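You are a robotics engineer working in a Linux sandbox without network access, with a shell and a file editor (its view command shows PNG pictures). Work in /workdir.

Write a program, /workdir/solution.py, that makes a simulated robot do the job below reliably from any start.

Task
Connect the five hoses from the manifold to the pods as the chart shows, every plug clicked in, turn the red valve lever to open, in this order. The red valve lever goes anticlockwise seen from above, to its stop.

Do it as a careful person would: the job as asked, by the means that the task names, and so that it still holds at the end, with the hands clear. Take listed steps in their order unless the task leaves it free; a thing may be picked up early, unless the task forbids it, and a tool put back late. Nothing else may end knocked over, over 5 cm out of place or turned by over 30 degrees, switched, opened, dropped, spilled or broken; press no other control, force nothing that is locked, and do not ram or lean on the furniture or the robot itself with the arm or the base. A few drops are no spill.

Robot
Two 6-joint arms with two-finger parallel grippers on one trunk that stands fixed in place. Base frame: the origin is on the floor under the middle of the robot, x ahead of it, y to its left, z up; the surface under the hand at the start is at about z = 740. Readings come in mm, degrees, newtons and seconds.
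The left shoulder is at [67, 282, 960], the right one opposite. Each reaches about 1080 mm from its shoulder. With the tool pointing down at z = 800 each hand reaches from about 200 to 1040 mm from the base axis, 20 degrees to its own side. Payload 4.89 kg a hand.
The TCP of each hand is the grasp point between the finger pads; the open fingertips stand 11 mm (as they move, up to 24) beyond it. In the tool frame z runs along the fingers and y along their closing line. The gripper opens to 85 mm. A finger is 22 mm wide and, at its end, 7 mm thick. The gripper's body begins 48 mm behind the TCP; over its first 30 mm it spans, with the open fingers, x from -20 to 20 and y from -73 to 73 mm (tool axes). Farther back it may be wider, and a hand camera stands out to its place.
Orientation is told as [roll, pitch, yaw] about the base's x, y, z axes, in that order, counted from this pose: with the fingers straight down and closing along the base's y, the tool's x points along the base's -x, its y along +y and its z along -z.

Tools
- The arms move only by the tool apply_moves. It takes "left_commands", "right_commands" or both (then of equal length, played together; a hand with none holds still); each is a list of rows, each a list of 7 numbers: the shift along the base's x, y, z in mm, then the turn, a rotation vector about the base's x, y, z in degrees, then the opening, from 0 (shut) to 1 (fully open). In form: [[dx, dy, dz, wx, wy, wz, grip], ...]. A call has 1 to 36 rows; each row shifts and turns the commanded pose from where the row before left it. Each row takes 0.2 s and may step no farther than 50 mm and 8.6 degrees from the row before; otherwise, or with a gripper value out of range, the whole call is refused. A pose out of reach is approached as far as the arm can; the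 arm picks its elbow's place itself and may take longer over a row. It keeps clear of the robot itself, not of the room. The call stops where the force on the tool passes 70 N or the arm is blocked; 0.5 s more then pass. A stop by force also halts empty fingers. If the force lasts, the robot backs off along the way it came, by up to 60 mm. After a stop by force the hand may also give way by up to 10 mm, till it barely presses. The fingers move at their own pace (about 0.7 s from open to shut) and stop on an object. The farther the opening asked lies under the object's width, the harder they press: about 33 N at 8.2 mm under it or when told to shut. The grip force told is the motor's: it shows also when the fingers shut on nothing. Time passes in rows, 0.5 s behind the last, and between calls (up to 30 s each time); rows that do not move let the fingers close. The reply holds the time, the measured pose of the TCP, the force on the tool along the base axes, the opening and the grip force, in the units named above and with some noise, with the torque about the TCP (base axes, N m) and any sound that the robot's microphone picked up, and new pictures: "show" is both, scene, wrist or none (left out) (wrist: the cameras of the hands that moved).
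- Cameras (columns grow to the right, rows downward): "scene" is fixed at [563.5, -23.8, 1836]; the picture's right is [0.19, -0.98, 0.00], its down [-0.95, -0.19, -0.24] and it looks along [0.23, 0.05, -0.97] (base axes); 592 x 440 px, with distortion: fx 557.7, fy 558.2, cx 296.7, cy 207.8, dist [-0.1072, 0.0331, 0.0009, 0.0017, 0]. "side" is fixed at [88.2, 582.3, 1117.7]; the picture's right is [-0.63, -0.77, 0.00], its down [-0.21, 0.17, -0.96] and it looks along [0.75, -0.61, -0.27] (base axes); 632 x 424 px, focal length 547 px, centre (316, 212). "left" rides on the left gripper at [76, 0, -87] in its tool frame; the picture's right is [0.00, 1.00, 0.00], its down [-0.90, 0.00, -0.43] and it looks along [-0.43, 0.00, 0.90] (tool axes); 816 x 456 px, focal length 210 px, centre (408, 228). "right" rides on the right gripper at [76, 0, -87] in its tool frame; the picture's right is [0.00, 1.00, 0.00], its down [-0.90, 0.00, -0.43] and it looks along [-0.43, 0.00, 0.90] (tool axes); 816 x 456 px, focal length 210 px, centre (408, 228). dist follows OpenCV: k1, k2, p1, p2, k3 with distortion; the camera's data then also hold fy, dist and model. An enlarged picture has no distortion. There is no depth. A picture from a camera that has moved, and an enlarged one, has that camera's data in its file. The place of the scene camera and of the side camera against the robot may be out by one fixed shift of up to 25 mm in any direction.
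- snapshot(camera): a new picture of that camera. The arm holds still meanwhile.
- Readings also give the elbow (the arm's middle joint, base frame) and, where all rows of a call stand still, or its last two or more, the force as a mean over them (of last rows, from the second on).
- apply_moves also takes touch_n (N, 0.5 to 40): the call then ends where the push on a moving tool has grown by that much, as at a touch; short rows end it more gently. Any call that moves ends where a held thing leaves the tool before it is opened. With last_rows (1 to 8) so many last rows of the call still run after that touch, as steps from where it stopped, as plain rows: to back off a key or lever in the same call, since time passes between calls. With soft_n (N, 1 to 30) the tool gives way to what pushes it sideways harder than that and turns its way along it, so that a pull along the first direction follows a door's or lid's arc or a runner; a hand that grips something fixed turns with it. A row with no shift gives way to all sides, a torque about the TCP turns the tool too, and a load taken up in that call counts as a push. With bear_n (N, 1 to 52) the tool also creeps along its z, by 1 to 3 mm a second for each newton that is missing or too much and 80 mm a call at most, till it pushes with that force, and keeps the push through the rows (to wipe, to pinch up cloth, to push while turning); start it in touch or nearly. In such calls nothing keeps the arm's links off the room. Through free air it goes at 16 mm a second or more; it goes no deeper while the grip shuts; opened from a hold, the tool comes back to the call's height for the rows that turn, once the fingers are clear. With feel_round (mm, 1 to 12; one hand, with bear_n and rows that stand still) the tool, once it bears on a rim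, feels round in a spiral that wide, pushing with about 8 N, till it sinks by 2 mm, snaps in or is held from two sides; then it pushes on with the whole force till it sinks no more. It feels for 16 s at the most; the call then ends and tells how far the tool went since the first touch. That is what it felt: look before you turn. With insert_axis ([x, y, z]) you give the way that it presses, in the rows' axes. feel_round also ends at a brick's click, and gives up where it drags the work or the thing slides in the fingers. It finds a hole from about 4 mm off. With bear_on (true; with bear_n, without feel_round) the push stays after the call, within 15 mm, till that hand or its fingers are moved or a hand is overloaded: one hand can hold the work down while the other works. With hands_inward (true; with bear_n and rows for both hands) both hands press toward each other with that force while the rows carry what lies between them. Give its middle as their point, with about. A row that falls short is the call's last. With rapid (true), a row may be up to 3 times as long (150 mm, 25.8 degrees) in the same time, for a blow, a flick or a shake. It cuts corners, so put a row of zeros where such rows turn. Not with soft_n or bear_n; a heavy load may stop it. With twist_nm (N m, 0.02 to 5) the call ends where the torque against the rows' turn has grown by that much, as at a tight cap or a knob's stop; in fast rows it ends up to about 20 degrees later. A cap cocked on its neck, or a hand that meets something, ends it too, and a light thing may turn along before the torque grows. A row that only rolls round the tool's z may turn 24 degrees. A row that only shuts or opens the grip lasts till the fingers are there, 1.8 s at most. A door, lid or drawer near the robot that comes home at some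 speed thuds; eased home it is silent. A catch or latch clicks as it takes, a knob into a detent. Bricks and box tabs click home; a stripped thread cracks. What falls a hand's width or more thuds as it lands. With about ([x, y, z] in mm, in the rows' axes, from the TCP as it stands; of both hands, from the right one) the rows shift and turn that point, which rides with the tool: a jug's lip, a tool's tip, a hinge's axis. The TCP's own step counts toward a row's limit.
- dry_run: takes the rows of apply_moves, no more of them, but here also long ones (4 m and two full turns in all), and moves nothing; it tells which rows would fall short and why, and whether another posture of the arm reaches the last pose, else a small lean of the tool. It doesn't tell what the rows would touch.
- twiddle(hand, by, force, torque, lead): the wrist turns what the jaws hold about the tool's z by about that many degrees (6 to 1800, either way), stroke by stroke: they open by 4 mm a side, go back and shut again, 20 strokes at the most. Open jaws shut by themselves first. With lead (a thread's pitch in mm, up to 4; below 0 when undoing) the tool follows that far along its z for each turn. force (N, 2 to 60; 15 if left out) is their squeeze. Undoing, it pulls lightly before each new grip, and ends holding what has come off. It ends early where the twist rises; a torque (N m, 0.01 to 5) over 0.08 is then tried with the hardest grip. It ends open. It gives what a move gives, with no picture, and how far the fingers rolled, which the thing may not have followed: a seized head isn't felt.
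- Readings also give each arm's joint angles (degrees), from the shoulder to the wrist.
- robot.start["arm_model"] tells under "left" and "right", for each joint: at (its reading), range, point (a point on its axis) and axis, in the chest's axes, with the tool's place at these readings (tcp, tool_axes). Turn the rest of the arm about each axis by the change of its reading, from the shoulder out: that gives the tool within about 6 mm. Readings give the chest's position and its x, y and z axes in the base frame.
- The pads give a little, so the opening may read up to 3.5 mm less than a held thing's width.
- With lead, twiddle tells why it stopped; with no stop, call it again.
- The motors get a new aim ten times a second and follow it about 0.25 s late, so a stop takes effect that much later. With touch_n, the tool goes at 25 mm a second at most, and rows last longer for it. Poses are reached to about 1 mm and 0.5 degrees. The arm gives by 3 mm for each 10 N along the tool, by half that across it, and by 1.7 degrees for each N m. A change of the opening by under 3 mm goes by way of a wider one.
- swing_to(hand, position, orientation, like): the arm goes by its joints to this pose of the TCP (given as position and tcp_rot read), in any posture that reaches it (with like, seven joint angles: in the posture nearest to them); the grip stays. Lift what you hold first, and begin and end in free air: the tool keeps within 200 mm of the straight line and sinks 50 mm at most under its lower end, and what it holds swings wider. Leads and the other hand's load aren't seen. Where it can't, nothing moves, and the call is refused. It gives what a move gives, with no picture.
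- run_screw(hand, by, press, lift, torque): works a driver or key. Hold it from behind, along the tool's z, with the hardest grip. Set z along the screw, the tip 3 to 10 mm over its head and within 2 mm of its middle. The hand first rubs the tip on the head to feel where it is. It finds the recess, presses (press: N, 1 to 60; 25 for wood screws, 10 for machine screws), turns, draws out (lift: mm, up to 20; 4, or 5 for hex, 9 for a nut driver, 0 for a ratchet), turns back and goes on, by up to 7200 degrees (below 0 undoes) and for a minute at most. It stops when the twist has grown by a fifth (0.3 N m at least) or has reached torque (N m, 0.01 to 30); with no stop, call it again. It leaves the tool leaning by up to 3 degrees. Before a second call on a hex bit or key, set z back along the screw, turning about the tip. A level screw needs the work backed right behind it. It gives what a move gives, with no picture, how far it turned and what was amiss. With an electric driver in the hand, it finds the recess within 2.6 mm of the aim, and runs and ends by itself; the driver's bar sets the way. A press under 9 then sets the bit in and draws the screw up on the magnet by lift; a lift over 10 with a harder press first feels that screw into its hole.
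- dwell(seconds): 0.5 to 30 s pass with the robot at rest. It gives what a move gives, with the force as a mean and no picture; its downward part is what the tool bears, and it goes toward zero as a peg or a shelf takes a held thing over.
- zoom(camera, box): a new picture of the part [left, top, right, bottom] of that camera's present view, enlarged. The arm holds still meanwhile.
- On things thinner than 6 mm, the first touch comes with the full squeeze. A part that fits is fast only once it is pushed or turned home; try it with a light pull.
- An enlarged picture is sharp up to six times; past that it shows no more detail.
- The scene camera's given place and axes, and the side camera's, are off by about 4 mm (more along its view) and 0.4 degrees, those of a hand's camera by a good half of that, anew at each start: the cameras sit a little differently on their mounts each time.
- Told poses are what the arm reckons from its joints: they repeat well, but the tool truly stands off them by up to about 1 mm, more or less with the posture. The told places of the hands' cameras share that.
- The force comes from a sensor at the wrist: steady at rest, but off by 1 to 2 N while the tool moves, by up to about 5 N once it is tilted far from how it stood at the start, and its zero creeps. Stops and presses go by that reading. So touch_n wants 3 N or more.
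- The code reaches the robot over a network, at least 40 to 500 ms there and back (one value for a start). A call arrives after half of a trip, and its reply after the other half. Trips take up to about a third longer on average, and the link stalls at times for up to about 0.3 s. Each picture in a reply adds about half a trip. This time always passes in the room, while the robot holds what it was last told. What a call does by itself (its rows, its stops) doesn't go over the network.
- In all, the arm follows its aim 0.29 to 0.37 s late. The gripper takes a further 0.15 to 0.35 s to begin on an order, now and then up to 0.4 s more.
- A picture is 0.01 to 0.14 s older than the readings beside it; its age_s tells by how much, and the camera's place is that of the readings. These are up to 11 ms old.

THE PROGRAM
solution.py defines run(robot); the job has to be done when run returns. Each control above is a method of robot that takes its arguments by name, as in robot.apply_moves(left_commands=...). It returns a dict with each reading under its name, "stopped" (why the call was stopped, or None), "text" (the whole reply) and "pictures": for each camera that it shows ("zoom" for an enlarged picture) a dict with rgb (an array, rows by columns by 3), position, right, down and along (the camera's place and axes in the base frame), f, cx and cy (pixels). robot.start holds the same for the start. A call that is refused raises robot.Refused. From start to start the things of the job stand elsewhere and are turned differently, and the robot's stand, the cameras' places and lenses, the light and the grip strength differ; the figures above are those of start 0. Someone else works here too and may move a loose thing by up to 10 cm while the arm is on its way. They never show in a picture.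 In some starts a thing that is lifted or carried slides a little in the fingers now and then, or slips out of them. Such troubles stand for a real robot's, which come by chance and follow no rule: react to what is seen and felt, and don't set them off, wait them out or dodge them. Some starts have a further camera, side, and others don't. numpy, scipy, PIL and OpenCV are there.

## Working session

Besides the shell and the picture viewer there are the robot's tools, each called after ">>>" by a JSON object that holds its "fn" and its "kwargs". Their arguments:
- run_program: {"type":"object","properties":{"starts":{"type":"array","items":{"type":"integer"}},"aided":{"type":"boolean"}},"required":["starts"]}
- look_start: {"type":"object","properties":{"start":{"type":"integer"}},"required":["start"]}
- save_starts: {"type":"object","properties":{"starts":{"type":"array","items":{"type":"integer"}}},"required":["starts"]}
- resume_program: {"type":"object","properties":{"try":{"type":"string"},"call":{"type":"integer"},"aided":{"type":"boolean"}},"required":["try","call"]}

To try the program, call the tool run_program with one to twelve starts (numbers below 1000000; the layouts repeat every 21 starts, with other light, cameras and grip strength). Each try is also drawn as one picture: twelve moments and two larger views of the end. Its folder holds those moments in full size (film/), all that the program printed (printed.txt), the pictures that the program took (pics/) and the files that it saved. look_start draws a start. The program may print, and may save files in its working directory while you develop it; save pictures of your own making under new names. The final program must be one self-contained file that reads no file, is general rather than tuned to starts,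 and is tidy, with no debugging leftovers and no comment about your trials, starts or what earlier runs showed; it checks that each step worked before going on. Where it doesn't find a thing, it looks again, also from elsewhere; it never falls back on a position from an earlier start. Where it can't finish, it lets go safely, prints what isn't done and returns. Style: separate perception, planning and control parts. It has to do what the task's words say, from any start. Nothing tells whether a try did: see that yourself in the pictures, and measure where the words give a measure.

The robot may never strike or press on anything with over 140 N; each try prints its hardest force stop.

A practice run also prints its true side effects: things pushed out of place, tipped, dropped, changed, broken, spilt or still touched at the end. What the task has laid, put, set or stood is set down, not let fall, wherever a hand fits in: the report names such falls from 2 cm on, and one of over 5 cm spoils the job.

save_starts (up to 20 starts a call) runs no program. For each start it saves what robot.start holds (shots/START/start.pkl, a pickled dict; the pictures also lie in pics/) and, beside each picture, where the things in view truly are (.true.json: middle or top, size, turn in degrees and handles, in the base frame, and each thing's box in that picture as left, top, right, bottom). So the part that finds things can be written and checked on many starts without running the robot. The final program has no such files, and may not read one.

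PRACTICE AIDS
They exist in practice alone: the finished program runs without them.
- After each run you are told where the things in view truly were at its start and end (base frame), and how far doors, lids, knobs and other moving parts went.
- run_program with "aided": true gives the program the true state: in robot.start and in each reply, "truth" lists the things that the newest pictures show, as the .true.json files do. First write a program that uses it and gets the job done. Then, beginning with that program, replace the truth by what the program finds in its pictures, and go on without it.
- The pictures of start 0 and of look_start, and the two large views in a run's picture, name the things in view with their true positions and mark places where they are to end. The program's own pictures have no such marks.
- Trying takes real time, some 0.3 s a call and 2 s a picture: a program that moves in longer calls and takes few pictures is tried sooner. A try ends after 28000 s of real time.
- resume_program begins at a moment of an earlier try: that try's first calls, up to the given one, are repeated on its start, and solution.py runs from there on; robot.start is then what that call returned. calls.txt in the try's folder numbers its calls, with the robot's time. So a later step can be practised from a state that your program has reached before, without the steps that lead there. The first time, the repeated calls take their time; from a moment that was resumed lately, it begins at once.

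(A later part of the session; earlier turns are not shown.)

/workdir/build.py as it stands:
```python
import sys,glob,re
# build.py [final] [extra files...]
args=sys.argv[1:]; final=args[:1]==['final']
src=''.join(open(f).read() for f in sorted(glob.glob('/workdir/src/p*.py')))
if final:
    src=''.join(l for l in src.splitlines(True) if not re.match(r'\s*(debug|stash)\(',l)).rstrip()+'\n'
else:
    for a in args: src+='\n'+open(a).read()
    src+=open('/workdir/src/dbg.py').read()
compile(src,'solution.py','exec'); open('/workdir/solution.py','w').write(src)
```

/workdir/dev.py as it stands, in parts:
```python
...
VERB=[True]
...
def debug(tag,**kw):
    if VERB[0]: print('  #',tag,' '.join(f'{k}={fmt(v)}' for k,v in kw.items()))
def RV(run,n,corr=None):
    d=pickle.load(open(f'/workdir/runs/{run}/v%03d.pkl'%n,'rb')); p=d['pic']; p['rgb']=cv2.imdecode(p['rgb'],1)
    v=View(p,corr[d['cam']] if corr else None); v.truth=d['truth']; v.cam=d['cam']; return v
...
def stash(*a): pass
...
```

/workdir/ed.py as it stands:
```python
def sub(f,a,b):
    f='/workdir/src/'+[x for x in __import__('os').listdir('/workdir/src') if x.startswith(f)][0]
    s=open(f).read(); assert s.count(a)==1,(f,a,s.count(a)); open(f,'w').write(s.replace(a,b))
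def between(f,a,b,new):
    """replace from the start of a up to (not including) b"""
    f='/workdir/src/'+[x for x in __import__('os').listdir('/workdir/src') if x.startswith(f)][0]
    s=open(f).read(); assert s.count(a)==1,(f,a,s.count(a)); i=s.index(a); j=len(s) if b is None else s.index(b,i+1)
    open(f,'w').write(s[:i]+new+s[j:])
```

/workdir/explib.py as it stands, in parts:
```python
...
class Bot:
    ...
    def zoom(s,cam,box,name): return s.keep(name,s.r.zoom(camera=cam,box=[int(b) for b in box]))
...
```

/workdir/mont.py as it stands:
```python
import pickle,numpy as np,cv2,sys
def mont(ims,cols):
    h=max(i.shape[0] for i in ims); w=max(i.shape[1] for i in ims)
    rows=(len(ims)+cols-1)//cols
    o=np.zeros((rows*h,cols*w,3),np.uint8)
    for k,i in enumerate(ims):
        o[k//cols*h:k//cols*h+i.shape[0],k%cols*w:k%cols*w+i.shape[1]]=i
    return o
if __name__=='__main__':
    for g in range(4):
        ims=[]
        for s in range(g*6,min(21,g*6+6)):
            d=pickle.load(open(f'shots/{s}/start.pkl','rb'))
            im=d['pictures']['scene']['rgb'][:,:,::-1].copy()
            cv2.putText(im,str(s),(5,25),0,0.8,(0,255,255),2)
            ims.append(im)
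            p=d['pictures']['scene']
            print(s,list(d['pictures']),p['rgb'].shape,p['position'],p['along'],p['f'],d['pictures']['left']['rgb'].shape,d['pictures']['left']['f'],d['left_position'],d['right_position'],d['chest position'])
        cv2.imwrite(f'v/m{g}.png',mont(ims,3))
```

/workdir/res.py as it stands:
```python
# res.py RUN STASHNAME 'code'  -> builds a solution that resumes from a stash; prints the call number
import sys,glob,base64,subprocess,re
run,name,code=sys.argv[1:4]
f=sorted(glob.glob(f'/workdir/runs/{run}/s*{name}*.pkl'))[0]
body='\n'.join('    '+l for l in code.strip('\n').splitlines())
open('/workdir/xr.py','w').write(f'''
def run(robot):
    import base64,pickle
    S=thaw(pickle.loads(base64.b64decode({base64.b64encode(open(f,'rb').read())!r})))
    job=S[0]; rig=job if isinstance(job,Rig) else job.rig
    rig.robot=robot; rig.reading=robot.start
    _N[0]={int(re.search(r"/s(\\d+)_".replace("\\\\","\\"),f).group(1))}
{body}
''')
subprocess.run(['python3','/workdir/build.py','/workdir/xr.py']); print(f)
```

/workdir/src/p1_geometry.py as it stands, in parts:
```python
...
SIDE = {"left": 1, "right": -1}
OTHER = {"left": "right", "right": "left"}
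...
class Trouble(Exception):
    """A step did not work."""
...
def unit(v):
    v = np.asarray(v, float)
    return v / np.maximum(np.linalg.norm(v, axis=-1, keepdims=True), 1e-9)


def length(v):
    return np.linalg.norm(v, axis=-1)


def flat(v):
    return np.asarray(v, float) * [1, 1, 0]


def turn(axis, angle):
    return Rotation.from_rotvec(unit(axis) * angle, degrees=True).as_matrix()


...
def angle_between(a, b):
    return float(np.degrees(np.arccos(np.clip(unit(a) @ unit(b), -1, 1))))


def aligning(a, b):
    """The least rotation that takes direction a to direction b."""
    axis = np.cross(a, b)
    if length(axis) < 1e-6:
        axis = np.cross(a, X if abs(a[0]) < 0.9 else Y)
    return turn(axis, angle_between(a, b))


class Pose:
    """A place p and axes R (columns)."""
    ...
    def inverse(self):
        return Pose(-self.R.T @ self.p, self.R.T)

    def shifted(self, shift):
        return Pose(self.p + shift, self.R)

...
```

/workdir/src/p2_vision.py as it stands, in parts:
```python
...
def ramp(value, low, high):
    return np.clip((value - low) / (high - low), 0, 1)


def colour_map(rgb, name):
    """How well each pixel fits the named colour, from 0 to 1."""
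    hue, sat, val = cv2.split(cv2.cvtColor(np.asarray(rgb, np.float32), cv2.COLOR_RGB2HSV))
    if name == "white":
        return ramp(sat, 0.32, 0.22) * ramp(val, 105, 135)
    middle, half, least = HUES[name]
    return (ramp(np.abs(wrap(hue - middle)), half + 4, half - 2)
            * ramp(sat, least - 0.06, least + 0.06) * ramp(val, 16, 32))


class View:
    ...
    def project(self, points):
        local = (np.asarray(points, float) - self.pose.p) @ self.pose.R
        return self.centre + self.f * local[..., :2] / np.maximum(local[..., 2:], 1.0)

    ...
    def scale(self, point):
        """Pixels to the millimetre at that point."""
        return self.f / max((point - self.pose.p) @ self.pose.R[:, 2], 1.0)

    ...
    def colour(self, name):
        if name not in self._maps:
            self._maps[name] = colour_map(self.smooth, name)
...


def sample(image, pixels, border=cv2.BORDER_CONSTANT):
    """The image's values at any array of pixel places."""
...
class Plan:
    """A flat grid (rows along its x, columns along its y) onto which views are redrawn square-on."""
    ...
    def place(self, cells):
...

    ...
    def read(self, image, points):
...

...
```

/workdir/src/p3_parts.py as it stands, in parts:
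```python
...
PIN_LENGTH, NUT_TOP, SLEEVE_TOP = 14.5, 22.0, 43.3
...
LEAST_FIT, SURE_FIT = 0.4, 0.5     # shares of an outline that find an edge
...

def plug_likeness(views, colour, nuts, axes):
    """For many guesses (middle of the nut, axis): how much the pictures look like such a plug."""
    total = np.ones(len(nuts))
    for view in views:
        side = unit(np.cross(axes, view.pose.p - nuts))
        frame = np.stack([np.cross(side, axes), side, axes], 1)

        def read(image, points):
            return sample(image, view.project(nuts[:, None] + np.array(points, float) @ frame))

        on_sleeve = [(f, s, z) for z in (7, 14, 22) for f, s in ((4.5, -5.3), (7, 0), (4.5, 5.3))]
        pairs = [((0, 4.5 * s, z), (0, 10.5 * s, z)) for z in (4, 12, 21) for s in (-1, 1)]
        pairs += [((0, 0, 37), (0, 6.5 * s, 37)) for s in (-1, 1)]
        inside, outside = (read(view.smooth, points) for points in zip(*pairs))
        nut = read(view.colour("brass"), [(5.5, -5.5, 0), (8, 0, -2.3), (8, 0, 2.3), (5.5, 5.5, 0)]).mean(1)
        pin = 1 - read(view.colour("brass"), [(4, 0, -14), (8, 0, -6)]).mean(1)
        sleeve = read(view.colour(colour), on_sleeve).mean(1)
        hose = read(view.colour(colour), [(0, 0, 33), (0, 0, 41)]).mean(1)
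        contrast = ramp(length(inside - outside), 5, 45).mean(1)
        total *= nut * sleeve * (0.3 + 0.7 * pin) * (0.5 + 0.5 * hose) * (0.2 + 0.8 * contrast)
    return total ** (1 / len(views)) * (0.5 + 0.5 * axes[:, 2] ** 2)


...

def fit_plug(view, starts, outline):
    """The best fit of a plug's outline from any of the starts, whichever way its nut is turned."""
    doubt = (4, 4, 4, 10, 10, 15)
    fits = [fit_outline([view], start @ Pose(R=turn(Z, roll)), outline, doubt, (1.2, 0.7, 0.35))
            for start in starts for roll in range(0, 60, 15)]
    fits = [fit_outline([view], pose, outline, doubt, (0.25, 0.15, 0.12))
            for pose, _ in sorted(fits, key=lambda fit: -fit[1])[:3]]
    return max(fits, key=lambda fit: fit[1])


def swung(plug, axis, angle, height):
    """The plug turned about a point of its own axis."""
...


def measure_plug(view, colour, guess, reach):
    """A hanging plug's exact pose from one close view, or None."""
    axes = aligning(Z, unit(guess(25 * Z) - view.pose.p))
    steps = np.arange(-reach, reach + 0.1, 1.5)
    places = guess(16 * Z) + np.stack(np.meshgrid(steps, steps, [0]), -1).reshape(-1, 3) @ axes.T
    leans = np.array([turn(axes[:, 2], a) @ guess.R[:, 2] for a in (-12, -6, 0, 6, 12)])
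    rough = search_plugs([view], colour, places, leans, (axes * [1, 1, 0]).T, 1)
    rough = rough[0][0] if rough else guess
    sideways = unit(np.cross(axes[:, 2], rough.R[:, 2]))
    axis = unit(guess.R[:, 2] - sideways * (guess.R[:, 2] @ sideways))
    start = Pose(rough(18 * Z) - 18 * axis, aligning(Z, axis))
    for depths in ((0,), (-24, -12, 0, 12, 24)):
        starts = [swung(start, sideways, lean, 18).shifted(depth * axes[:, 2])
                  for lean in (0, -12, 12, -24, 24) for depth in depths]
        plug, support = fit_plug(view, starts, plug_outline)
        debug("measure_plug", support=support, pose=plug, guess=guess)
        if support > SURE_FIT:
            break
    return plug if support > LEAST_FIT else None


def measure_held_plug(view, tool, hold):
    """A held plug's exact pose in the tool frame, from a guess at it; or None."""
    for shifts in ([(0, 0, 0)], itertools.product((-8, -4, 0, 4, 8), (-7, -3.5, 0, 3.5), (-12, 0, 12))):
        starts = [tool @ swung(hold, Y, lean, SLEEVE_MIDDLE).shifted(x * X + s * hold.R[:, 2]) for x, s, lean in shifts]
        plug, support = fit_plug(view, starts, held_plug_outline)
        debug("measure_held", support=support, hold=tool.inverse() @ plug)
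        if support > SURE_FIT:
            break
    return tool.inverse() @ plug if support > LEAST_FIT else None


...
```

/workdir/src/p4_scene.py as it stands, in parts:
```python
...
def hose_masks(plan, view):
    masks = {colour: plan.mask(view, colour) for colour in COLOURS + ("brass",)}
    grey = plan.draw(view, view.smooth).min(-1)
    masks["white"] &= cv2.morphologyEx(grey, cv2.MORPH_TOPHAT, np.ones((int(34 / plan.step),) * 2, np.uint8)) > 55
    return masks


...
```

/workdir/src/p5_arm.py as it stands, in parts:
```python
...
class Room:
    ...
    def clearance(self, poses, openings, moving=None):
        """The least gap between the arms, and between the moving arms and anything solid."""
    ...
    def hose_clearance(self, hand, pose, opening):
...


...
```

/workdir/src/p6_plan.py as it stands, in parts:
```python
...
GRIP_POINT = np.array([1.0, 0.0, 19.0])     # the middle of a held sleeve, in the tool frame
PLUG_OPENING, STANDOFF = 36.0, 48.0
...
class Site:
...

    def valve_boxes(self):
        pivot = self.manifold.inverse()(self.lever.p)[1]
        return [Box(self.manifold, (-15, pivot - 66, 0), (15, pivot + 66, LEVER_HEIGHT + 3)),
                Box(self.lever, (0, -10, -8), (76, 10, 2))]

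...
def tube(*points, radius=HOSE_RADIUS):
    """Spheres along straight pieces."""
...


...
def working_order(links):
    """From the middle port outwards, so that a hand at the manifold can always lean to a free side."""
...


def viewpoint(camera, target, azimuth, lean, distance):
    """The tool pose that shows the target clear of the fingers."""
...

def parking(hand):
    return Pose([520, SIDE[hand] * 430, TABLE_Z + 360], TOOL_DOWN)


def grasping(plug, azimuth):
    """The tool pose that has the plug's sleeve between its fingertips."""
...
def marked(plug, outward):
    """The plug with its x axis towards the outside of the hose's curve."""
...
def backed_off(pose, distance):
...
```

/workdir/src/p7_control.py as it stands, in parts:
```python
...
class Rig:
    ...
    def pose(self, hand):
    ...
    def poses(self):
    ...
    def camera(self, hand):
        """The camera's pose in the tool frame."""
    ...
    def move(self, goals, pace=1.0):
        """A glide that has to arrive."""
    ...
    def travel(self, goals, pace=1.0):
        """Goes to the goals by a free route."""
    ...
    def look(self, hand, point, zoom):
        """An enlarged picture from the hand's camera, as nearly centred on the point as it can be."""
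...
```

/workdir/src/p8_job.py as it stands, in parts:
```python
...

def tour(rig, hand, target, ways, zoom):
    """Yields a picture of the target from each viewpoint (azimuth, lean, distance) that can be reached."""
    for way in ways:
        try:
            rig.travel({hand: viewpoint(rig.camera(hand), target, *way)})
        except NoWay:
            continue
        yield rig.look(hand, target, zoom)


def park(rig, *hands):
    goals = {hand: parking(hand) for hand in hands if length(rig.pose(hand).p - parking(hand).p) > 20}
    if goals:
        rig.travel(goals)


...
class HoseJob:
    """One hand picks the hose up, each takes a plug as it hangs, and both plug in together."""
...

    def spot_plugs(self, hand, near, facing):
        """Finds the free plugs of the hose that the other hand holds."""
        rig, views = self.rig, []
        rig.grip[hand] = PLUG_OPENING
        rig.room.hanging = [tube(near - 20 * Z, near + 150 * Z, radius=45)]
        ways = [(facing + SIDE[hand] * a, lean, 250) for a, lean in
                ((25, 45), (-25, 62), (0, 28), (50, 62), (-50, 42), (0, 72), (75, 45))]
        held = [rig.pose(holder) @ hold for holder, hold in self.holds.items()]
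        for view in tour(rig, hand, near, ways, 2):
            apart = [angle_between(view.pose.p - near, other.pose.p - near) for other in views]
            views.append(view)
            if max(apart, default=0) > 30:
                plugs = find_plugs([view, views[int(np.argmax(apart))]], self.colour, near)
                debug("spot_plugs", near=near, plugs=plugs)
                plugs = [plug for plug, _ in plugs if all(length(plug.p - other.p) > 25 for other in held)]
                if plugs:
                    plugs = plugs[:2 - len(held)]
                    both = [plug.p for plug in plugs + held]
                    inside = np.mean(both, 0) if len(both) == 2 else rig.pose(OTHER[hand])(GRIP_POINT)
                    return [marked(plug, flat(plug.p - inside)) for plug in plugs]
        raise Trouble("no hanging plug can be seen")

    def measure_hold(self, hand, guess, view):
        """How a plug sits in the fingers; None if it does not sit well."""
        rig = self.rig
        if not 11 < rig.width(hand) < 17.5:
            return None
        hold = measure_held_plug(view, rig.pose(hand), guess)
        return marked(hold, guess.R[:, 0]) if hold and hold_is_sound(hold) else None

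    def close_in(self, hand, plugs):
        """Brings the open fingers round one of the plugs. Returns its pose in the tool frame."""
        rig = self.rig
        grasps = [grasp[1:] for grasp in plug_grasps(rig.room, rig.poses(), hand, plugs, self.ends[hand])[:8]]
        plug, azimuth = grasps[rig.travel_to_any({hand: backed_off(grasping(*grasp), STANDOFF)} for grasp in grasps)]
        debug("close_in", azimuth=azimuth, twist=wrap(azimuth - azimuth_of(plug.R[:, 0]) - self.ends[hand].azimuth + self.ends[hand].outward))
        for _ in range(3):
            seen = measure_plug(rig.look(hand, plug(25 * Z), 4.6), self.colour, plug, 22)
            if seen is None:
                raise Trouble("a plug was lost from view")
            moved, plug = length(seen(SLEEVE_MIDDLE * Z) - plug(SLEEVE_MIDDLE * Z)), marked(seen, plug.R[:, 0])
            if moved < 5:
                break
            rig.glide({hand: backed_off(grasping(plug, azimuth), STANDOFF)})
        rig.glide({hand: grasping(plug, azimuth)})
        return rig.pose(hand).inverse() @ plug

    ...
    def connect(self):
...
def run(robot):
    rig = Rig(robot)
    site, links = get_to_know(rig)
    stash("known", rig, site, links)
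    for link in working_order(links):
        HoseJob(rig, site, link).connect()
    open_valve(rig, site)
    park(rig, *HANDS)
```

View /workdir/v/s.png

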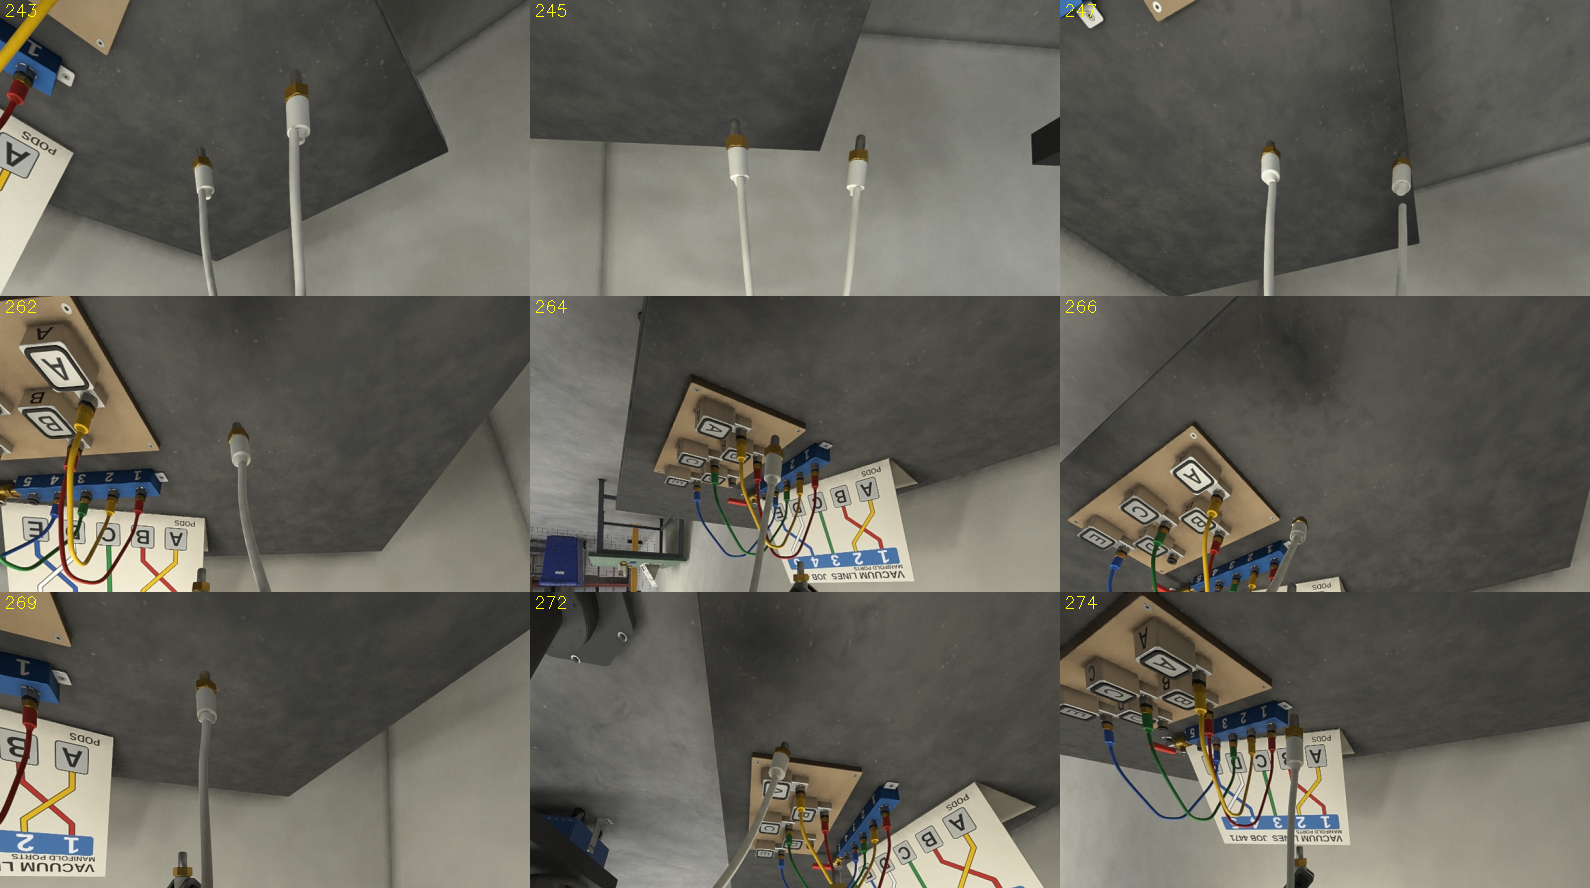

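```bash
cd /workdir && cat > t9.py <<'EOF'
from dev import *
import re,time
def cases():
    for run in sorted(glob.glob('runs/0[1-9]*')):
        run=run[5:]
        try: L=open(f'runs/{run}/log.txt').read().splitlines()
        except: continue
        last=[]
        for l in L:
            m=re.match(r'(\d+) zoom.*\[(\d+), \d+, (\d+)',l)
            if m: last.append((int(m.group(1)),int(m.group(3))-int(m.group(2))))
            m=re.search(r'spot_plugs near=\[(.*?)\]',l)
            if m:
                near=np.array(m.group(1).split(),float)
                for n,w in last[-2:]:
                    if w!=408: continue
                    v=RV(run,n)
                    if not v.truth: continue
                    T=[t for t in v.truth if 'plug' in t['name'] and t['middle'][2]>830 and length(np.array(t['middle'])-near)<110]
                    if T: yield run,n,v,near,T[0]['name'].split()[0],[np.array(t['middle']) for t in T]
                last=[]
if __name__=='__main__':
    for run,n,v,near,col,T in cases():
        if col=='white':
            print(run,n,[ (np.round(cv2.cvtColor(sample(v.smooth,v.project(t+np.array([[0,0,10],[0,0,-4]])))[None],cv2.COLOR_RGB2HSV)[0],2).tolist()) for t in T])
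EOF
python3 t9.py | sed 's/\.[0-9][0-9]\([0-9]*\)/&/g; s/\(\.[0-9][0-9]\)[0-9]*/\1/g'
```

```text
Traceback (most recent call last):
  File "/workdir/t9.py", line 23, in <module>
    for run,n,v,near,col,T in cases():
                              ~~~~~^^
  File "/workdir/t9.py", line 19, in cases
    T=[t for t in v.truth if 'plug' in t['name'] and t['middle'][2]>830 and length(np.array(t['middle'])-near)<110]
                                                     ~^^^^^^^^^^
KeyError: 'middle'
```

```bash
cd /workdir && python3 -c "
from dev import *
print(RV('023_start7',262).truth[-2:])"
```

```text
[{'name': 'white hose plug', 'centre': [672.0, 326.0, 907.0], 'size': [17.0, 15.0, 44.0], 'yaw': 144.0, 'tilt': 12, 'foot_top_z': [883.0, 930.0]}, {'name': 'red valve lever', 'centre': [856.0, -170.0, 785.0], 'handles': [[845.0, -170.0, 785.0]], 'moves': 'turns', 'axis': [0.0, 0.0, 1.0], 'pivot': [900.0, -170.0, 782.0], 'now': 0.0, 'shut_open': [0.0, 90.0]}]
```

```bash
cd /workdir && sed -i "s/'middle'/'centre'/g" t9.py && cat > e1.py <<'EOF'
from ed import *
between('p3','def plug_likeness','def fit_plug','''def plug_likeness(view, colour, nuts, axes):
    """For many guesses (middle of the nut, axis): how much the picture looks like such a plug."""
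    side = unit(np.cross(axes, view.pose.p - nuts))
    frame = np.stack([np.cross(side, axes), side, axes], 1)

    def read(image, points):
        return sample(image, view.project(nuts[:, None] + np.array(points, float) @ frame))

    on_sleeve = [(f, s, z) for z in (7, 14, 22) for f, s in ((4.5, -5.3), (7, 0), (4.5, 5.3))]
    pairs = [((0, 4.5 * s, z), (0, 10 * s, z)) for z in (4, 12, 21) for s in (-1, 1)]
    pairs += [((0, 0, 37), (0, 6.5 * s, 37)) for s in (-1, 1)]
    inside, outside = (read(view.smooth, points) for points in zip(*pairs))
    nut = read(view.colour("brass"), [(5.5, -5.5, 0), (8, 0, -2.3), (8, 0, 2.3), (5.5, 5.5, 0)]).mean(1)
    pin = 1 - read(view.colour("brass"), [(4, 0, -14), (8, 0, -6)]).mean(1)
    sleeve = read(view.colour(colour), on_sleeve).mean(1)
    hose = read(view.colour(colour), [(0, 0, 33), (0, 0, 41)]).mean(1)
    contrast = ramp(length(inside - outside), 5, 45).mean(1)
    return nut * sleeve * (0.3 + 0.7 * pin) * (0.5 + 0.5 * hose) * (0.2 + 0.8 * contrast)


def search_plugs(view, colour, guess, reach, ranges=(1.0,), leans=(-12, -6, 0, 6, 12), most=1):
    """Rough poses of the plugs that a view shows near the guess, the likeliest first.

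    ranges are shares of the guess's distance from the camera, and leans turn it in the picture.
    """
    eye, nut_height, upright = view.pose.p, (PIN_LENGTH + NUT_TOP) / 2, guess.R[:, 2]
    frame = aligning(Z, unit(guess(nut_height * Z) - eye))
    places = Plan(Pose(guess(nut_height * Z), frame), reach, reach, 1.5).points.reshape(-1, 3)
    size = max(1, int(4 * view.scale(guess.p)))
    places = places[sample(cv2.blur(view.colour("brass"), (size, size)), view.project(places)) > 0.55]
    if not len(places):
        return []
    rng = np.random.default_rng(0)
    places = np.vstack([eye + (rng.permutation(places)[:3000] - eye) * share for share in ranges])
    axes = np.tile([turn(frame[:, 2], lean) @ upright for lean in leans], (len(places), 1))
    nuts = np.repeat(places, len(leans), 0) + 2 * axes

    def score(nuts, axes):
        return plug_likeness(view, colour, nuts, axes) * (0.5 + 0.5 * (axes @ upright) ** 2)

    scores, found = score(nuts, axes), []
    wander = (frame * [1, 1, 4 * (len(ranges) > 1)]).T
    while scores.max() > 0.15 and len(found) < most + 2:
        nut, axis = nuts[scores.argmax()], axes[scores.argmax()]
        for point in (nut, nut + 15 * axis):
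            scores[length(view.project(nuts) - view.project(point)) < 11 * view.scale(nut)] = 0
        for spread in (2.0, 1.5, 1.0, 0.7):
            tried = nut + rng.normal(0, spread, (300, 3)) @ wander, unit(axis + rng.normal(0, spread / 20, (300, 3)))
            likeness = score(*tried)
            top = np.argsort(-likeness)[:20]
            nut, axis = tried[0][top].mean(0), unit(tried[1][top].mean(0))
        found.append((likeness[top].mean(), Pose(nut - axis * nut_height, aligning(Z, axis))))
    found.sort(key=lambda item: -item[0])
    debug("search_plugs", found=found[:most])
    return [pose for likeness, pose in found[:most] if likeness > 0.3]


def find_plugs(view, colour, near):
    """Rough poses of what may be plugs that hang near a place."""
    plugs = search_plugs(view, colour, Pose(near), 160, np.geomspace(0.6, 1.45, 6), range(-36, 37, 12), 4)
    return [plug for plug in plugs if length(plug.p - near) < 200]


''')
between('p3','def measure_plug','def measure_held_plug','''def measure_plug(view, colour, guess):
    """A free plug's exact pose from an enlarged view, or None."""
    rough, = search_plugs(view, colour, guess, 24) or [guess]
    sight = rough(18 * Z) - view.pose.p
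    sideways = unit(np.cross(sight, rough.R[:, 2]))
    axis = unit(guess.R[:, 2] - sideways * (guess.R[:, 2] @ sideways))
    start = Pose(rough(18 * Z) - 18 * axis, aligning(Z, axis))
    for ranges in ((0,), (-0.16, -0.08, 0, 0.08, 0.16)):
        starts = [swung(start, sideways, lean, 18).shifted(share * sight)
                  for lean in (0, -12, 12, -24, 24) for share in ranges]
        plug, support = fit_plug(view, starts, plug_outline)
        debug("measure_plug", support=support, pose=plug, guess=guess)
        if support > SURE_FIT:
            break
    return plug if support > LEAST_FIT else None


''')
sub('p3','doubt = (4, 4, 4, 10, 10, 15)','doubt = (length(starts[0].p - view.pose.p) / 40,) * 3 + (10, 10, 15)')
sub('p2','ramp(val, 105, 135)','ramp(val, 55, 85)')
sub('p4','''masks["white"] &= cv2''','''masks["white"] &= grey > 105
    masks["white"] &= cv2''')
EOF
python3 e1.py; cat > t10.py <<'EOF'
from t9 import *
VERB[0]=False
for run,n,v,near,col,T in cases():
    t=time.time(); ps=find_plugs(v,col,near-18*Z); t=time.time()-t
    out=[]
    for p in ps:
        c=p(22*Z); k=np.argmin([length(v.project(c)-v.project(x)) for x in T]); e=(c-T[k])@aligning(Z,unit(c-v.pose.p))
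        out.append('%d:%.0f/%.0f'%(k,length(e[:2]),e[2]))
    print(run[:3],n,col,len(T),'%.1fs'%t,out)
EOF
python3 t10.py | uniq -w 8
```

```text
011 35 green 2 0.1s ['0:5/30', '1:6/8']
011 37 green 2 0.1s ['1:2/63', '0:2/33']
011 49 green 2 0.1s ['1:1/18', '0:3/98', '0:3/165']
011 51 green 2 0.1s ['0:1/-2', '1:2/55']
011 61 green 2 0.1s ['1:2/77', '0:3/97']
011 63 green 2 0.1s ['0:0/4', '1:2/58', '1:2/-40']
011 73 green 2 0.1s ['1:2/76', '0:2/96', '0:2/105']
011 76 green 2 0.1s ['0:0/1', '1:2/57', '1:1/-4']
012 35 green 2 0.1s ['1:8/55', '0:7/31']
012 37 green 2 0.1s ['1:3/12', '0:4/77', '0:3/-35']
013 35 green 2 0.1s ['0:5/28', '1:7/58']
013 37 green 2 0.1s ['1:2/9', '0:2/30']
013 49 green 1 0.1s ['0:3/61']
013 51 green 1 0.1s []
017 35 green 2 0.1s ['1:2/81', '0:2/86', '0:4/157']
017 37 green 2 0.1s ['0:3/10', '1:2/-1']
017 50 green 1 0.0s ['0:3/63']
017 52 green 1 0.1s ['0:3/40']
017 63 green 1 0.0s ['0:1/104']
017 65 green 1 0.1s ['0:1/53']
017 67 green 1 0.0s ['0:3/86']
017 78 green 1 0.0s ['0:4/101']
017 80 green 1 0.1s ['0:2/49']
017 82 green 1 0.0s ['0:3/88']
017 93 green 1 0.0s ['0:5/47']
017 95 green 1 0.1s ['0:2/52']
017 97 green 1 0.0s ['0:3/81']
018 35 green 2 0.1s ['1:2/51', '0:1/51']
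018 37 green 2 0.1s ['1:2/39', '0:0/-10']
018 47 green 1 0.1s ['0:4/98']
018 49 green 1 0.1s ['0:3/47']
018 83 yellow 2 0.2s ['1:7/67', '0:4/41', '1:10/86', '0:13/111']
018 85 yellow 2 0.3s ['1:3/0', '0:4/79', '0:1/-13', '0:95/134']
018 96 yellow 1 0.1s ['0:3/93', '0:3/139']
018 98 yellow 1 0.2s ['0:1/69', '0:2/97']
019 83 yellow 2 0.3s ['0:6/26', '1:7/45', '1:15/155', '0:48/44']
019 85 yellow 2 0.3s ['1:3/54', '0:4/41', '1:18/165', '0:99/142']
019 97 yellow 1 0.2s ['0:1/14', '0:42/124']
019 99 yellow 1 0.2s ['0:3/54', '0:125/136', '0:104/166']
022 83 yellow 2 0.3s ['0:5/83', '1:3/47', '0:65/120', '0:42/105']
022 85 yellow 2 0.3s ['0:5/39', '1:3/54', '1:8/105', '1:24/166']
022 99 yellow 1 0.2s ['0:1/12', '0:34/124', '0:23/57']
022 101 yellow 1 0.2s ['0:3/10', '0:98/106']
023 139 blue 2 0.1s ['0:3/62', '1:5/88']
023 141 blue 2 0.1s ['0:2/47', '1:3/68', '0:6/102']
023 152 blue 1 0.1s ['0:2/107']
023 154 blue 1 0.1s ['0:2/53', '0:3/6']
023 190 red 2 0.1s ['1:2/80', '0:2/90', '0:4/158']
023 192 red 2 0.1s ['1:5/37', '0:4/14']
023 205 red 1 0.1s ['0:2/51']
023 207 red 1 0.1s ['0:1/4']
023 243 white 2 0.0s ['0:3/59', '1:3/50']
023 245 white 2 0.1s ['1:3/61', '0:2/79', '0:4/-55', '0:6/-66']
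023 247 white 2 0.0s ['0:7/124', '1:22/108']
023 262 white 1 0.1s ['0:3/113', '0:110/77', '0:112/136', '0:132/110']
023 264 white 1 0.1s ['0:2/43', '0:36/105', '0:40/6', '0:80/139']
023 266 white 1 0.1s []
023 269 white 1 0.0s ['0:2/59']
023 272 white 1 0.1s ['0:2/87', '0:116/34', '0:109/152']
023 274 white 1 0.1s ['0:3/50', '0:82/40', '0:38/120', '0:39/123']
```

```bash
cd /workdir && cat > e1.py <<'EOF'
from ed import *
between('p3','    pairs = [((0, 4.5','    inside, outside','''    pairs = [((0, 6.2 * s, z), (0, 8 * s, z)) for z in (8, 15, 22) for s in (-1, 1)]
    pairs += [((0, 2 * s, 38), (0, 4.5 * s, 38)) for s in (-1, 1)]
''')
sub('p3','''    contrast = ramp(length(inside - outside), 5, 45).mean(1)
''','''    contrast = np.sqrt(ramp(length(inside - outside), 6, 70)).mean(1)
''')
sub('p3','(0.2 + 0.8 * contrast)','(0.1 + 0.9 * contrast)')
sub('p3','if likeness > 0.3]','if likeness > 0.2]')
sub('p3','scores.max() > 0.15','scores.max() > 0.08')
EOF
python3 e1.py; python3 t10.py | uniq -w 8 | cut -d' ' -f1-4,6- | tr -d "',"| paste - - -
```

```text
011 35 green 2 [1:6/9 0:6/26]	011 37 green 2 [1:2/10 0:1/29]	011 49 green 2 [1:1/18 0:3/97]
011 51 green 2 [0:1/3 1:1/11]	011 61 green 2 [1:1/17 0:3/99]	011 63 green 2 [0:1/2 1:1/6]
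011 73 green 2 [1:1/18 0:2/44]	011 76 green 2 [0:1/2 1:1/4]	012 35 green 2 [1:8/9 0:7/28]
012 37 green 2 [1:3/12 0:3/30]	013 35 green 2 [0:6/26 1:7/10]	013 37 green 2 [1:2/12 0:2/29]
013 49 green 1 [0:1/10]	013 51 green 1 [0:5/113]	017 35 green 2 [1:2/14 0:3/90]
017 37 green 2 [1:2/-3 0:3/12]	017 50 green 1 [0:1/2]	017 52 green 1 [0:2/38]
017 63 green 1 [0:0/98]	017 65 green 1 [0:3/9]	017 67 green 1 [0:3/83]
017 78 green 1 [0:3/43]	017 80 green 1 [0:3/3]	017 82 green 1 [0:2/26]
017 93 green 1 [0:5/42]	017 95 green 1 [0:2/48]	017 97 green 1 [0:2/24]
018 35 green 2 [1:1/2 0:1/14]	018 37 green 2 [0:0/-8 1:1/26]	018 47 green 1 [0:3/47]
018 49 green 1 [0:2/2]	018 83 yellow 2 [0:2/-6 1:5/11 0:76/133 1:35/81]	018 85 yellow 2 [1:3/3 0:2/21 0:66/109 0:95/135]
018 96 yellow 1 [0:3/88 0:3/137]	018 98 yellow 1 [0:0/11 0:19/92]	019 83 yellow 2 [0:6/26 1:8/95 1:12/93 0:60/52]
019 85 yellow 2 [1:3/13 0:4/36 0:81/121 0:90/135]	019 97 yellow 1 [0:1/3 0:48/124 0:59/128]	019 99 yellow 1 [0:3/50 0:135/43]
022 83 yellow 2 [0:3/18 1:3/39 0:68/126 0:49/49]	022 85 yellow 2 [0:5/39 1:4/50 1:16/166 0:105/145]	022 99 yellow 1 [0:1/1 0:34/125 0:21/18]
022 101 yellow 1 [0:3/9 0:129/47 0:98/168]	023 139 blue 2 [0:3/56 1:4/39]	023 141 blue 2 [0:1/10 1:2/21]
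023 152 blue 1 [0:3/115]	023 154 blue 1 [0:1/9 0:6/58]	023 190 red 2 [1:2/79 0:2/93 0:4/157]
023 192 red 2 [0:5/11 1:6/29]	023 205 red 1 [0:2/40]	023 207 red 1 [0:2/6]
023 243 white 2 [1:4/-27 0:3/118 1:4/100]	023 245 white 2 [1:3/9 0:3/77 0:5/138]	023 247 white 2 [0:8/119 1:22/108]
023 262 white 1 [0:3/118 0:110/78 0:112/79]	023 264 white 1 [0:0/-9 0:42/-109 0:40/6 0:78/142]	023 266 white 1 []
023 269 white 1 [0:3/59]	023 272 white 1 [0:2/95 0:110/152 0:114/-49]	023 274 white 1 [0:1/-1 0:82/39 0:37/-70 0:58/12]
```

```bash
cd /workdir && cat > e1.py <<'EOF'
from ed import *
between('p3','def measure_plug','def measure_held_plug','''def measure_plug(view, colour, guess):
    """A free plug's exact pose from an enlarged view, or None."""
    eye, fits = view.pose.p, []
    for share in (1, 0.92, 1.08, 0.85, 0.78, 1.17, 0.72, 0.66):
        trial = guess.shifted((share - 1) * (guess(18 * Z) - eye))
        rough, = search_plugs(view, colour, trial, 24) or [trial]
        sideways = unit(np.cross(rough.p - eye, rough.R[:, 2]))
        axis = unit(guess.R[:, 2] - sideways * (guess.R[:, 2] @ sideways))
        start = Pose(rough(25 * Z) - 25 * axis, aligning(Z, axis))
        fits.append(fit_plug(view, [swung(start, sideways, lean, 25) for lean in (0, -12, 12, -24, 24)], plug_outline))
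        debug("measure_plug", support=fits[-1][1], pose=fits[-1][0], guess=trial)
        if fits[-1][1] > SURE_FIT:
            break
    plug, support = max(fits, key=lambda fit: fit[1])
    return plug if support > LEAST_FIT else None


''')
sub('p3','return [plug for plug in plugs if length(plug.p - near) < 200]','return [Pose(plug(25 * Z) - 25 * Z, aligning(Z, plug.R[:, 2] + Z)) for plug in plugs]')
EOF
python3 e1.py; cat > t10.py <<'EOF'
from t9 import *
import dev
VERB[0]=False; dev.LEAST_FIT=0.0; seen=set()
S=[]
dev.debug=lambda tag,**k: S.append(k['support']) if tag=='measure_plug' else None
for run,n,v,near,col,T in cases():
    if (run,n) in seen or run<'018': continue
    seen.add((run,n))
    t=time.time(); ps=find_plugs(v,col,near-18*Z)
    out=[]
    for p in ps[:len(T)+1]:
        S.clear(); p=measure_plug(v,col,p)
        c=p(22*Z); k=np.argmin([length(v.project(c)-v.project(x)) for x in T]); e=(c-T[k])@aligning(Z,unit(c-v.pose.p))
        out.append('%d:%.0f/%.0f(%.2f,%d)'%(k,length(e[:2]),e[2],max(S),len(S)))
    print(run[:3],n,col,len(T),'%.1fs'%(time.time()-t),*out)
EOF
python3 t10.py
```

```text
018 35 green 2 1.1s 1:1/-3(0.61,1) 0:1/7(0.66,1)
018 37 green 2 1.1s 0:1/-3(0.79,1) 1:1/1(0.69,1)
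018 47 green 1 1.0s 0:2/12(0.52,2)
018 49 green 1 0.5s 0:2/-0(0.62,1)
018 83 yellow 2 4.7s 0:3/-3(0.62,1) 1:5/-1(0.71,1) 0:82/211(0.34,8)
018 85 yellow 2 4.1s 1:3/2(0.71,1) 0:2/4(0.77,1) 0:72/178(0.33,8)
018 96 yellow 1 5.7s 0:0/-1(0.61,5) 0:0/-2(0.62,8)
018 98 yellow 1 4.3s 0:1/2(0.80,1) 0:76/-9(0.38,8)
019 83 yellow 2 5.3s 0:6/11(0.67,1) 1:7/4(0.69,5) 1:7/3(0.69,5)
019 85 yellow 2 4.6s 1:3/2(0.61,1) 0:3/25(0.52,1) 0:87/160(0.33,8)
019 97 yellow 1 2.9s 0:0/-5(0.72,1) 0:129/53(0.39,8)
019 99 yellow 1 2.4s 0:4/9(0.61,2) 0:135/41(0.40,8)
022 83 yellow 2 2.5s 0:4/8(0.67,1) 1:3/5(0.62,2) 0:74/132(0.37,8)
022 85 yellow 2 5.6s 0:5/22(0.56,1) 1:4/5(0.60,2) 1:21/230(0.36,8)
022 99 yellow 1 4.6s 0:1/-2(0.66,1) 0:18/13(0.44,8)
022 101 yellow 1 4.5s 0:3/2(0.65,1) 0:130/46(0.39,8)
023 139 blue 2 1.3s 0:4/39(0.52,1) 1:3/4(0.61,2)
023 141 blue 2 0.9s 0:1/3(0.66,1) 1:2/1(0.75,1)
023 152 blue 1 2.2s 0:1/13(0.57,5)
023 154 blue 1 1.4s 0:1/4(0.59,1) 0:1/16(0.53,2)
023 190 red 2 6.2s 1:2/45(0.53,2) 0:0/3(0.60,5) 0:0/9(0.59,8)
023 192 red 2 1.0s 0:4/4(0.67,1) 1:5/8(0.68,1)
023 205 red 1 0.6s 0:2/19(0.60,1)
023 207 red 1 0.5s 0:1/5(0.69,1)
023 243 white 2 5.4s 1:3/-0(0.61,3) 0:3/23(0.51,5) 1:3/16(0.52,5)
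023 245 white 2 4.7s 1:3/5(0.65,1) 0:1/4(0.54,5) 0:1/4(0.55,8)
023 247 white 2 4.5s 0:5/17(0.57,5) 1:19/-7(0.49,8)
023 262 white 1 7.3s 0:1/3(0.59,7) 0:110/53(0.35,8)
023 264 white 1 4.8s 0:0/-6(0.64,1) 0:46/-118(0.43,8)
023 266 white 1 0.2s
023 269 white 1 2.0s 0:1/2(0.59,4)
023 272 white 1 3.5s 0:1/25(0.54,4) 0:111/153(0.47,8)
023 274 white 1 2.3s 0:1/0(0.69,1) 0:82/-3(0.38,8)
```

```bash
cd /workdir && cat > e1.py <<'EOF'
from ed import *
between('p8','    def spot_plugs(','    def measure_hold','''    def spot_plugs(self, hand, near, facing):
        """Finds the free plugs of the hose that the other hand holds."""
        rig = self.rig
        rig.grip[hand] = PLUG_OPENING
        rig.room.hanging = [tube(near - 20 * Z, near + 170 * Z, radius=50)]
        plugs = [rig.pose(holder) @ hold for holder, hold in self.holds.items()]
        ways = [(facing + SIDE[hand] * aside, lean, distance) for lean, distance in ((64, 260), (52, 320))
                for aside in (0, -25, 25, -50, 50)]
        for index, view in enumerate(itertools.islice(tour(rig, hand, near, ways, 2), 5)):
            for guess in find_plugs(view, self.colour, near):
                sight = guess(25 * Z) - view.pose.p
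                if len(plugs) < 2 and all(angle_between(sight, plug(25 * Z) - view.pose.p) > 4 for plug in plugs):
                    plug = measure_plug(rig.look(hand, guess(25 * Z), min(length(sight) / 50, 6)), self.colour, guess)
                    if plug and length(plug.p - near) < 200 and not self.site.is_seated(plug):
                        plugs += [plug] if all(length(plug.p - other.p) > 25 for other in plugs) else []
            if len(plugs) == 2 or (len(plugs) > len(self.holds) and index > 0):
                inside = (plugs[0].p + plugs[1].p) / 2 if len(plugs) == 2 else rig.pose(OTHER[hand])(GRIP_POINT)
                debug("spot_plugs", near=near, plugs=plugs)
                return [marked(plug, flat(plug.p - inside)) for plug in plugs[len(self.holds):]]
        raise Trouble("no hanging plug can be seen")

''')
between('p8','        for _ in range(3):\n            seen = measure_plug','        return rig.pose(hand).inverse() @ plug','''        sightings = []
        for _ in range(6):
            seen = measure_plug(rig.look(hand, plug(25 * Z), 4.6), self.colour, plug)
            if seen is None:
                raise Trouble("a plug was lost from view")
            sightings.append(seen)
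            moved, plug = length(seen(25 * Z) - plug(25 * Z)), marked(middle_of_swing(sightings), plug.R[:, 0])
            if moved < 3:
                break
            standoff = backed_off(grasping(plug, azimuth), STANDOFF)
            if length(standoff.p - rig.pose(hand).p) > 8:
                rig.move({hand: standoff})
        rig.move({hand: grasping(plug, azimuth)})
''')
sub('p3','''def measure_held_plug''','''def middle_of_swing(plugs):
    tip, top = np.mean([plug([0 * Z, Z]) for plug in plugs], 0)
    return Pose(tip, aligning(Z, top - tip))


def measure_held_plug''')
sub('p6','''    def valve_boxes(self):''','''    def is_seated(self, plug):
        return length(self.sockets["left"] - plug(PIN_LENGTH * Z)).min() < 12

    def valve_boxes(self):''')
between('p8','def tour(','def park','''def tour(rig, hand, target, ways, zoom):
    """Yields a picture of the target from each viewpoint (azimuth, lean, distance) that can be reached."""
    for way in ways:
        pose, openings = viewpoint(rig.camera(hand), target, *way), rig.openings()
        if min(rig.room.clearance({**rig.poses(), hand: pose}, openings, [hand]),
               rig.room.hose_clearance(hand, pose, openings[hand])) < 8:
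            continue
        try:
            rig.travel({hand: pose})
        except NoWay:
            continue
        yield rig.look(hand, target, zoom)


''')
sub('p8','''        rig, views = self.rig, []''','''        rig = self.rig''') if 0 else None
sub('p8','''    for link in working_order(links):
        HoseJob(rig, site, link).connect()
''','''    for link in working_order(links):
        HoseJob(rig, site, link).connect()
    stash("valve", rig, site, links)
''')
EOF
python3 e1.py && python3 res.py 023_start7 done_red '
site=job.site
links=[Link("white",4,8)]
for link in links: HoseJob(rig,site,link).connect()
open_valve(rig,site)
park(rig,*HANDS)
'
```

```text
/workdir/runs/023_start7/s231_done_red.pkl
```

```bash
cd /workdir && python3 build.py
```

```text
(no output)
```

>>> {"fn": "run_program", "kwargs": {"starts": [7,10,18], "aided": true}}

```text
start 7: the program ran to its end; ended at 228 s after 114 calls; force stops 0; side effects: vl yellow hose a is still touched; vl yellow hose b is still touched; vl yellow hose is still touched; picture: runs/024_start7/film.png
truly, at the start (base frame, mm): red hose middle [782.0, -290.0, 744.0]; red hose plug middle [684.0, -249.0, 747.0], turned -100.0 degrees; red hose plug middle [675.0, -292.0, 747.0], turned -101.0 degrees; yellow hose middle [776.0, 317.0, 744.0]; yellow hose plug middle [671.0, 339.0, 747.0], turned -90.0 degrees; yellow hose plug middle [671.0, 295.0, 747.0], turned -90.0 degrees; green hose middle [797.0, -365.0, 744.0]; green hose plug middle [691.0, -345.0, 747.0], turned -88.0 degrees; green hose plug middle [694.0, -389.0, 747.0], turned -89.0 degrees; blue hose middle [856.0, 257.0, 744.0]; blue hose plug middle [749.0, 256.0, 747.0], turned -78.0 degrees;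 blue hose plug middle [759.0, 213.0, 747.0], turned -78.0 degrees; white hose middle [863.0, 422.0, 744.0]; white hose plug middle [776.0, 483.0, 747.0], turned -113.0 degrees; white hose plug middle [759.0, 443.0, 747.0], turned -113.0 degrees; red valve lever middle [856.0, -170.0, 785.0], turned to 0.0 degrees (shut 0.0, open 90.0)
truly, at the end (base frame, mm): red hose middle [782.0, -290.0, 744.0]; red hose plug middle [684.0, -249.0, 747.0], turned -100.0 degrees; red hose plug middle [675.0, -292.0, 747.0], turned -101.0 degrees; yellow hose middle [815.0, 97.0, 905.0]; yellow hose plug middle [903.0, 37.0, 812.0], turned 178.0 degrees; yellow hose plug middle [726.0, 127.0, 814.0], turned 167.0 degrees; green hose middle [814.0, 4.0, 891.0]; green hose plug middle [728.0, 0.0, 793.0], turned 4.0 degrees; green hose plug middle [900.0, 0.0, 795.0], turned 9.0 degrees; blue hose middle [856.0, 257.0, 744.0]; blue hose plug middle [749.0, 256.0, 747.0], turned -78.0 degrees; blue hose plug middle [759.0, 213.0, 747.0], turned -78.0 degrees; white hose middle [863.0, 422.0, 744.0]; white hose plug middle [776.0, 483.0, 747.0], turned -113.0 degrees; white hose plug middle [759.0, 443.0, 747.0], turned -113.0 degrees; red valve lever middle [856.0, -170.0, 785.0], turned to 0.0 degrees (shut 0.0, open 90.0)
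truly, parts that move: red valve lever turns from 0 (shut) to 90 (open) degrees: 0 at the start, 0 to 0 on the way, 0 at the end
CRASH ['connect', 'plug_in'] Trouble('aim failed')
real 299 s cpu 30 s

start 10: the program ran to its end; ended at 626 s after 287 calls; force stops 0; side effects: none; picture: runs/024_start10/film.png
truly, at the start (base frame, mm): red hose middle [762.0, -367.0, 744.0]; red hose plug middle [681.0, -297.0, 747.0], turned -119.0 degrees; red hose plug middle [660.0, -336.0, 747.0], turned -119.0 degrees; yellow hose middle [746.0, 234.0, 744.0]; yellow hose plug middle [653.0, 286.0, 747.0], turned -107.0 degrees; yellow hose plug middle [640.0, 244.0, 747.0], turned -107.0 degrees; green hose middle [856.0, -549.0, 744.0]; green hose plug middle [767.0, -489.0, 747.0], turned -113.0 degrees; green hose plug middle [751.0, -530.0, 747.0], turned -112.0 degrees; blue hose middle [760.0, 165.0, 744.0]; blue hose plug middle [658.0, 197.0, 747.0], turned -96.0 degrees; blue hose plug middle [654.0, 153.0, 747.0], turned -96.0 degrees; white hose middle [786.0, 447.0, 744.0]; white hose plug middle [682.0, 426.0, 747.0], turned -67.0 degrees; white hose plug middle [699.0, 385.0, 747.0], turned -67.0 degrees; red valve lever middle [856.0, -220.0, 785.0], turned to 0.0 degrees (shut 0.0, open 90.0)
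truly, at the end (base frame, mm): red hose middle [848.0, 31.0, 897.0]; red hose plug middle [900.0, 53.0, 795.0], turned -123.0 degrees; red hose plug middle [791.0, 14.0, 793.0], turned -161.0 degrees; yellow hose middle [816.0, 40.0, 889.0]; yellow hose plug middle [900.0, 2.0, 795.0], turned -177.0 degrees; yellow hose plug middle [729.0, 78.0, 794.0], turned 156.0 degrees; green hose middle [815.0, -48.0, 892.0]; green hose plug middle [729.0, -50.0, 794.0], turned 5.0 degrees; green hose plug middle [900.0, -50.0, 795.0], turned 2.0 degrees; blue hose middle [814.0, -145.0, 889.0]; blue hose plug middle [900.0, -102.0, 795.0], turned 175.0 degrees; blue hose plug middle [728.0, -178.0, 793.0], turned -159.0 degrees; white hose middle [845.0, -132.0, 896.0]; white hose plug middle [790.0, -115.0, 793.0], turned -16.0 degrees; white hose plug middle [900.0, -154.0, 795.0], turned -44.0 degrees; red valve lever middle [900.0, -264.0, 785.0], turned to 90.0 degrees (shut 0.0, open 90.0)
truly, parts that move: red valve lever turns from 0 (shut) to 90 (open) degrees: 0 at the start, 0 to 90 on the way, 90 at the end
real 820 s cpu 50 s

start 18: the program ran to its end; ended at 444 s after 222 calls; force stops 0; side effects: vl red hose a is still touched; picture: runs/024_start18/film.png
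truly, at the start (base frame, mm): red hose middle [773.0, -242.0, 744.0]; red hose plug middle [669.0, -268.0, 747.0], turned -64.0 degrees; red hose plug middle [689.0, -307.0, 747.0], turned -64.0 degrees; yellow hose middle [850.0, 257.0, 744.0]; yellow hose plug middle [761.0, 316.0, 747.0], turned -111.0 degrees; yellow hose plug middle [744.0, 275.0, 747.0], turned -111.0 degrees; green hose middle [865.0, -461.0, 744.0]; green hose plug middle [761.0, -439.0, 747.0], turned -90.0 degrees; green hose plug middle [761.0, -483.0, 747.0], turned -90.0 degrees; blue hose middle [743.0, 226.0, 744.0]; blue hose plug middle [652.0, 283.0, 747.0], turned -110.0 degrees; blue hose plug middle [637.0, 241.0, 747.0], turned -110.0 degrees; white hose middle [777.0, 469.0, 744.0]; white hose plug middle [678.0, 431.0, 747.0], turned -57.0 degrees; white hose plug middle [701.0, 394.0, 747.0], turned -57.0 degrees; red valve lever middle [856.0, -170.0, 785.0], turned to 0.0 degrees (shut 0.0, open 90.0)
truly, at the end (base frame, mm): red hose middle [741.0, -134.0, 1035.0]; red hose plug middle [797.0, -87.0, 1000.0], turned -143.0 degrees; red hose plug middle [743.0, -114.0, 898.0], turned -142.0 degrees; yellow hose middle [814.0, 88.0, 889.0]; yellow hose plug middle [900.0, 52.0, 795.0], turned 170.0 degrees; yellow hose plug middle [728.0, 128.0, 793.0], turned 156.0 degrees; green hose middle [813.0, -2.0, 891.0]; green hose plug middle [900.0, 0.0, 795.0], turned -169.0 degrees; green hose plug middle [728.0, 0.0, 793.0], turned 176.0 degrees; blue hose middle [816.0, -94.0, 889.0]; blue hose plug middle [900.0, -52.0, 795.0], turned -157.0 degrees; blue hose plug middle [728.0, -128.0, 793.0], turned -161.0 degrees; white hose middle [777.0, 469.0, 744.0]; white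 hose plug middle [678.0, 431.0, 747.0], turned -57.0 degrees; white hose plug middle [701.0, 394.0, 747.0], turned -57.0 degrees; red valve lever middle [856.0, -170.0, 785.0], turned to 0.0 degrees (shut 0.0, open 90.0)
truly, parts that move: red valve lever turns from 0 (shut) to 90 (open) degrees: 0 at the start, 0 to 0 on the way, 0 at the end
CRASH ['connect', 'plug_in', 'carry', 'move'] Trouble('a move fell short (stopped in row 10 (right hand): the held thing left the tool; the commanded pose is now the measured one)')
real 604 s cpu 47 s
```

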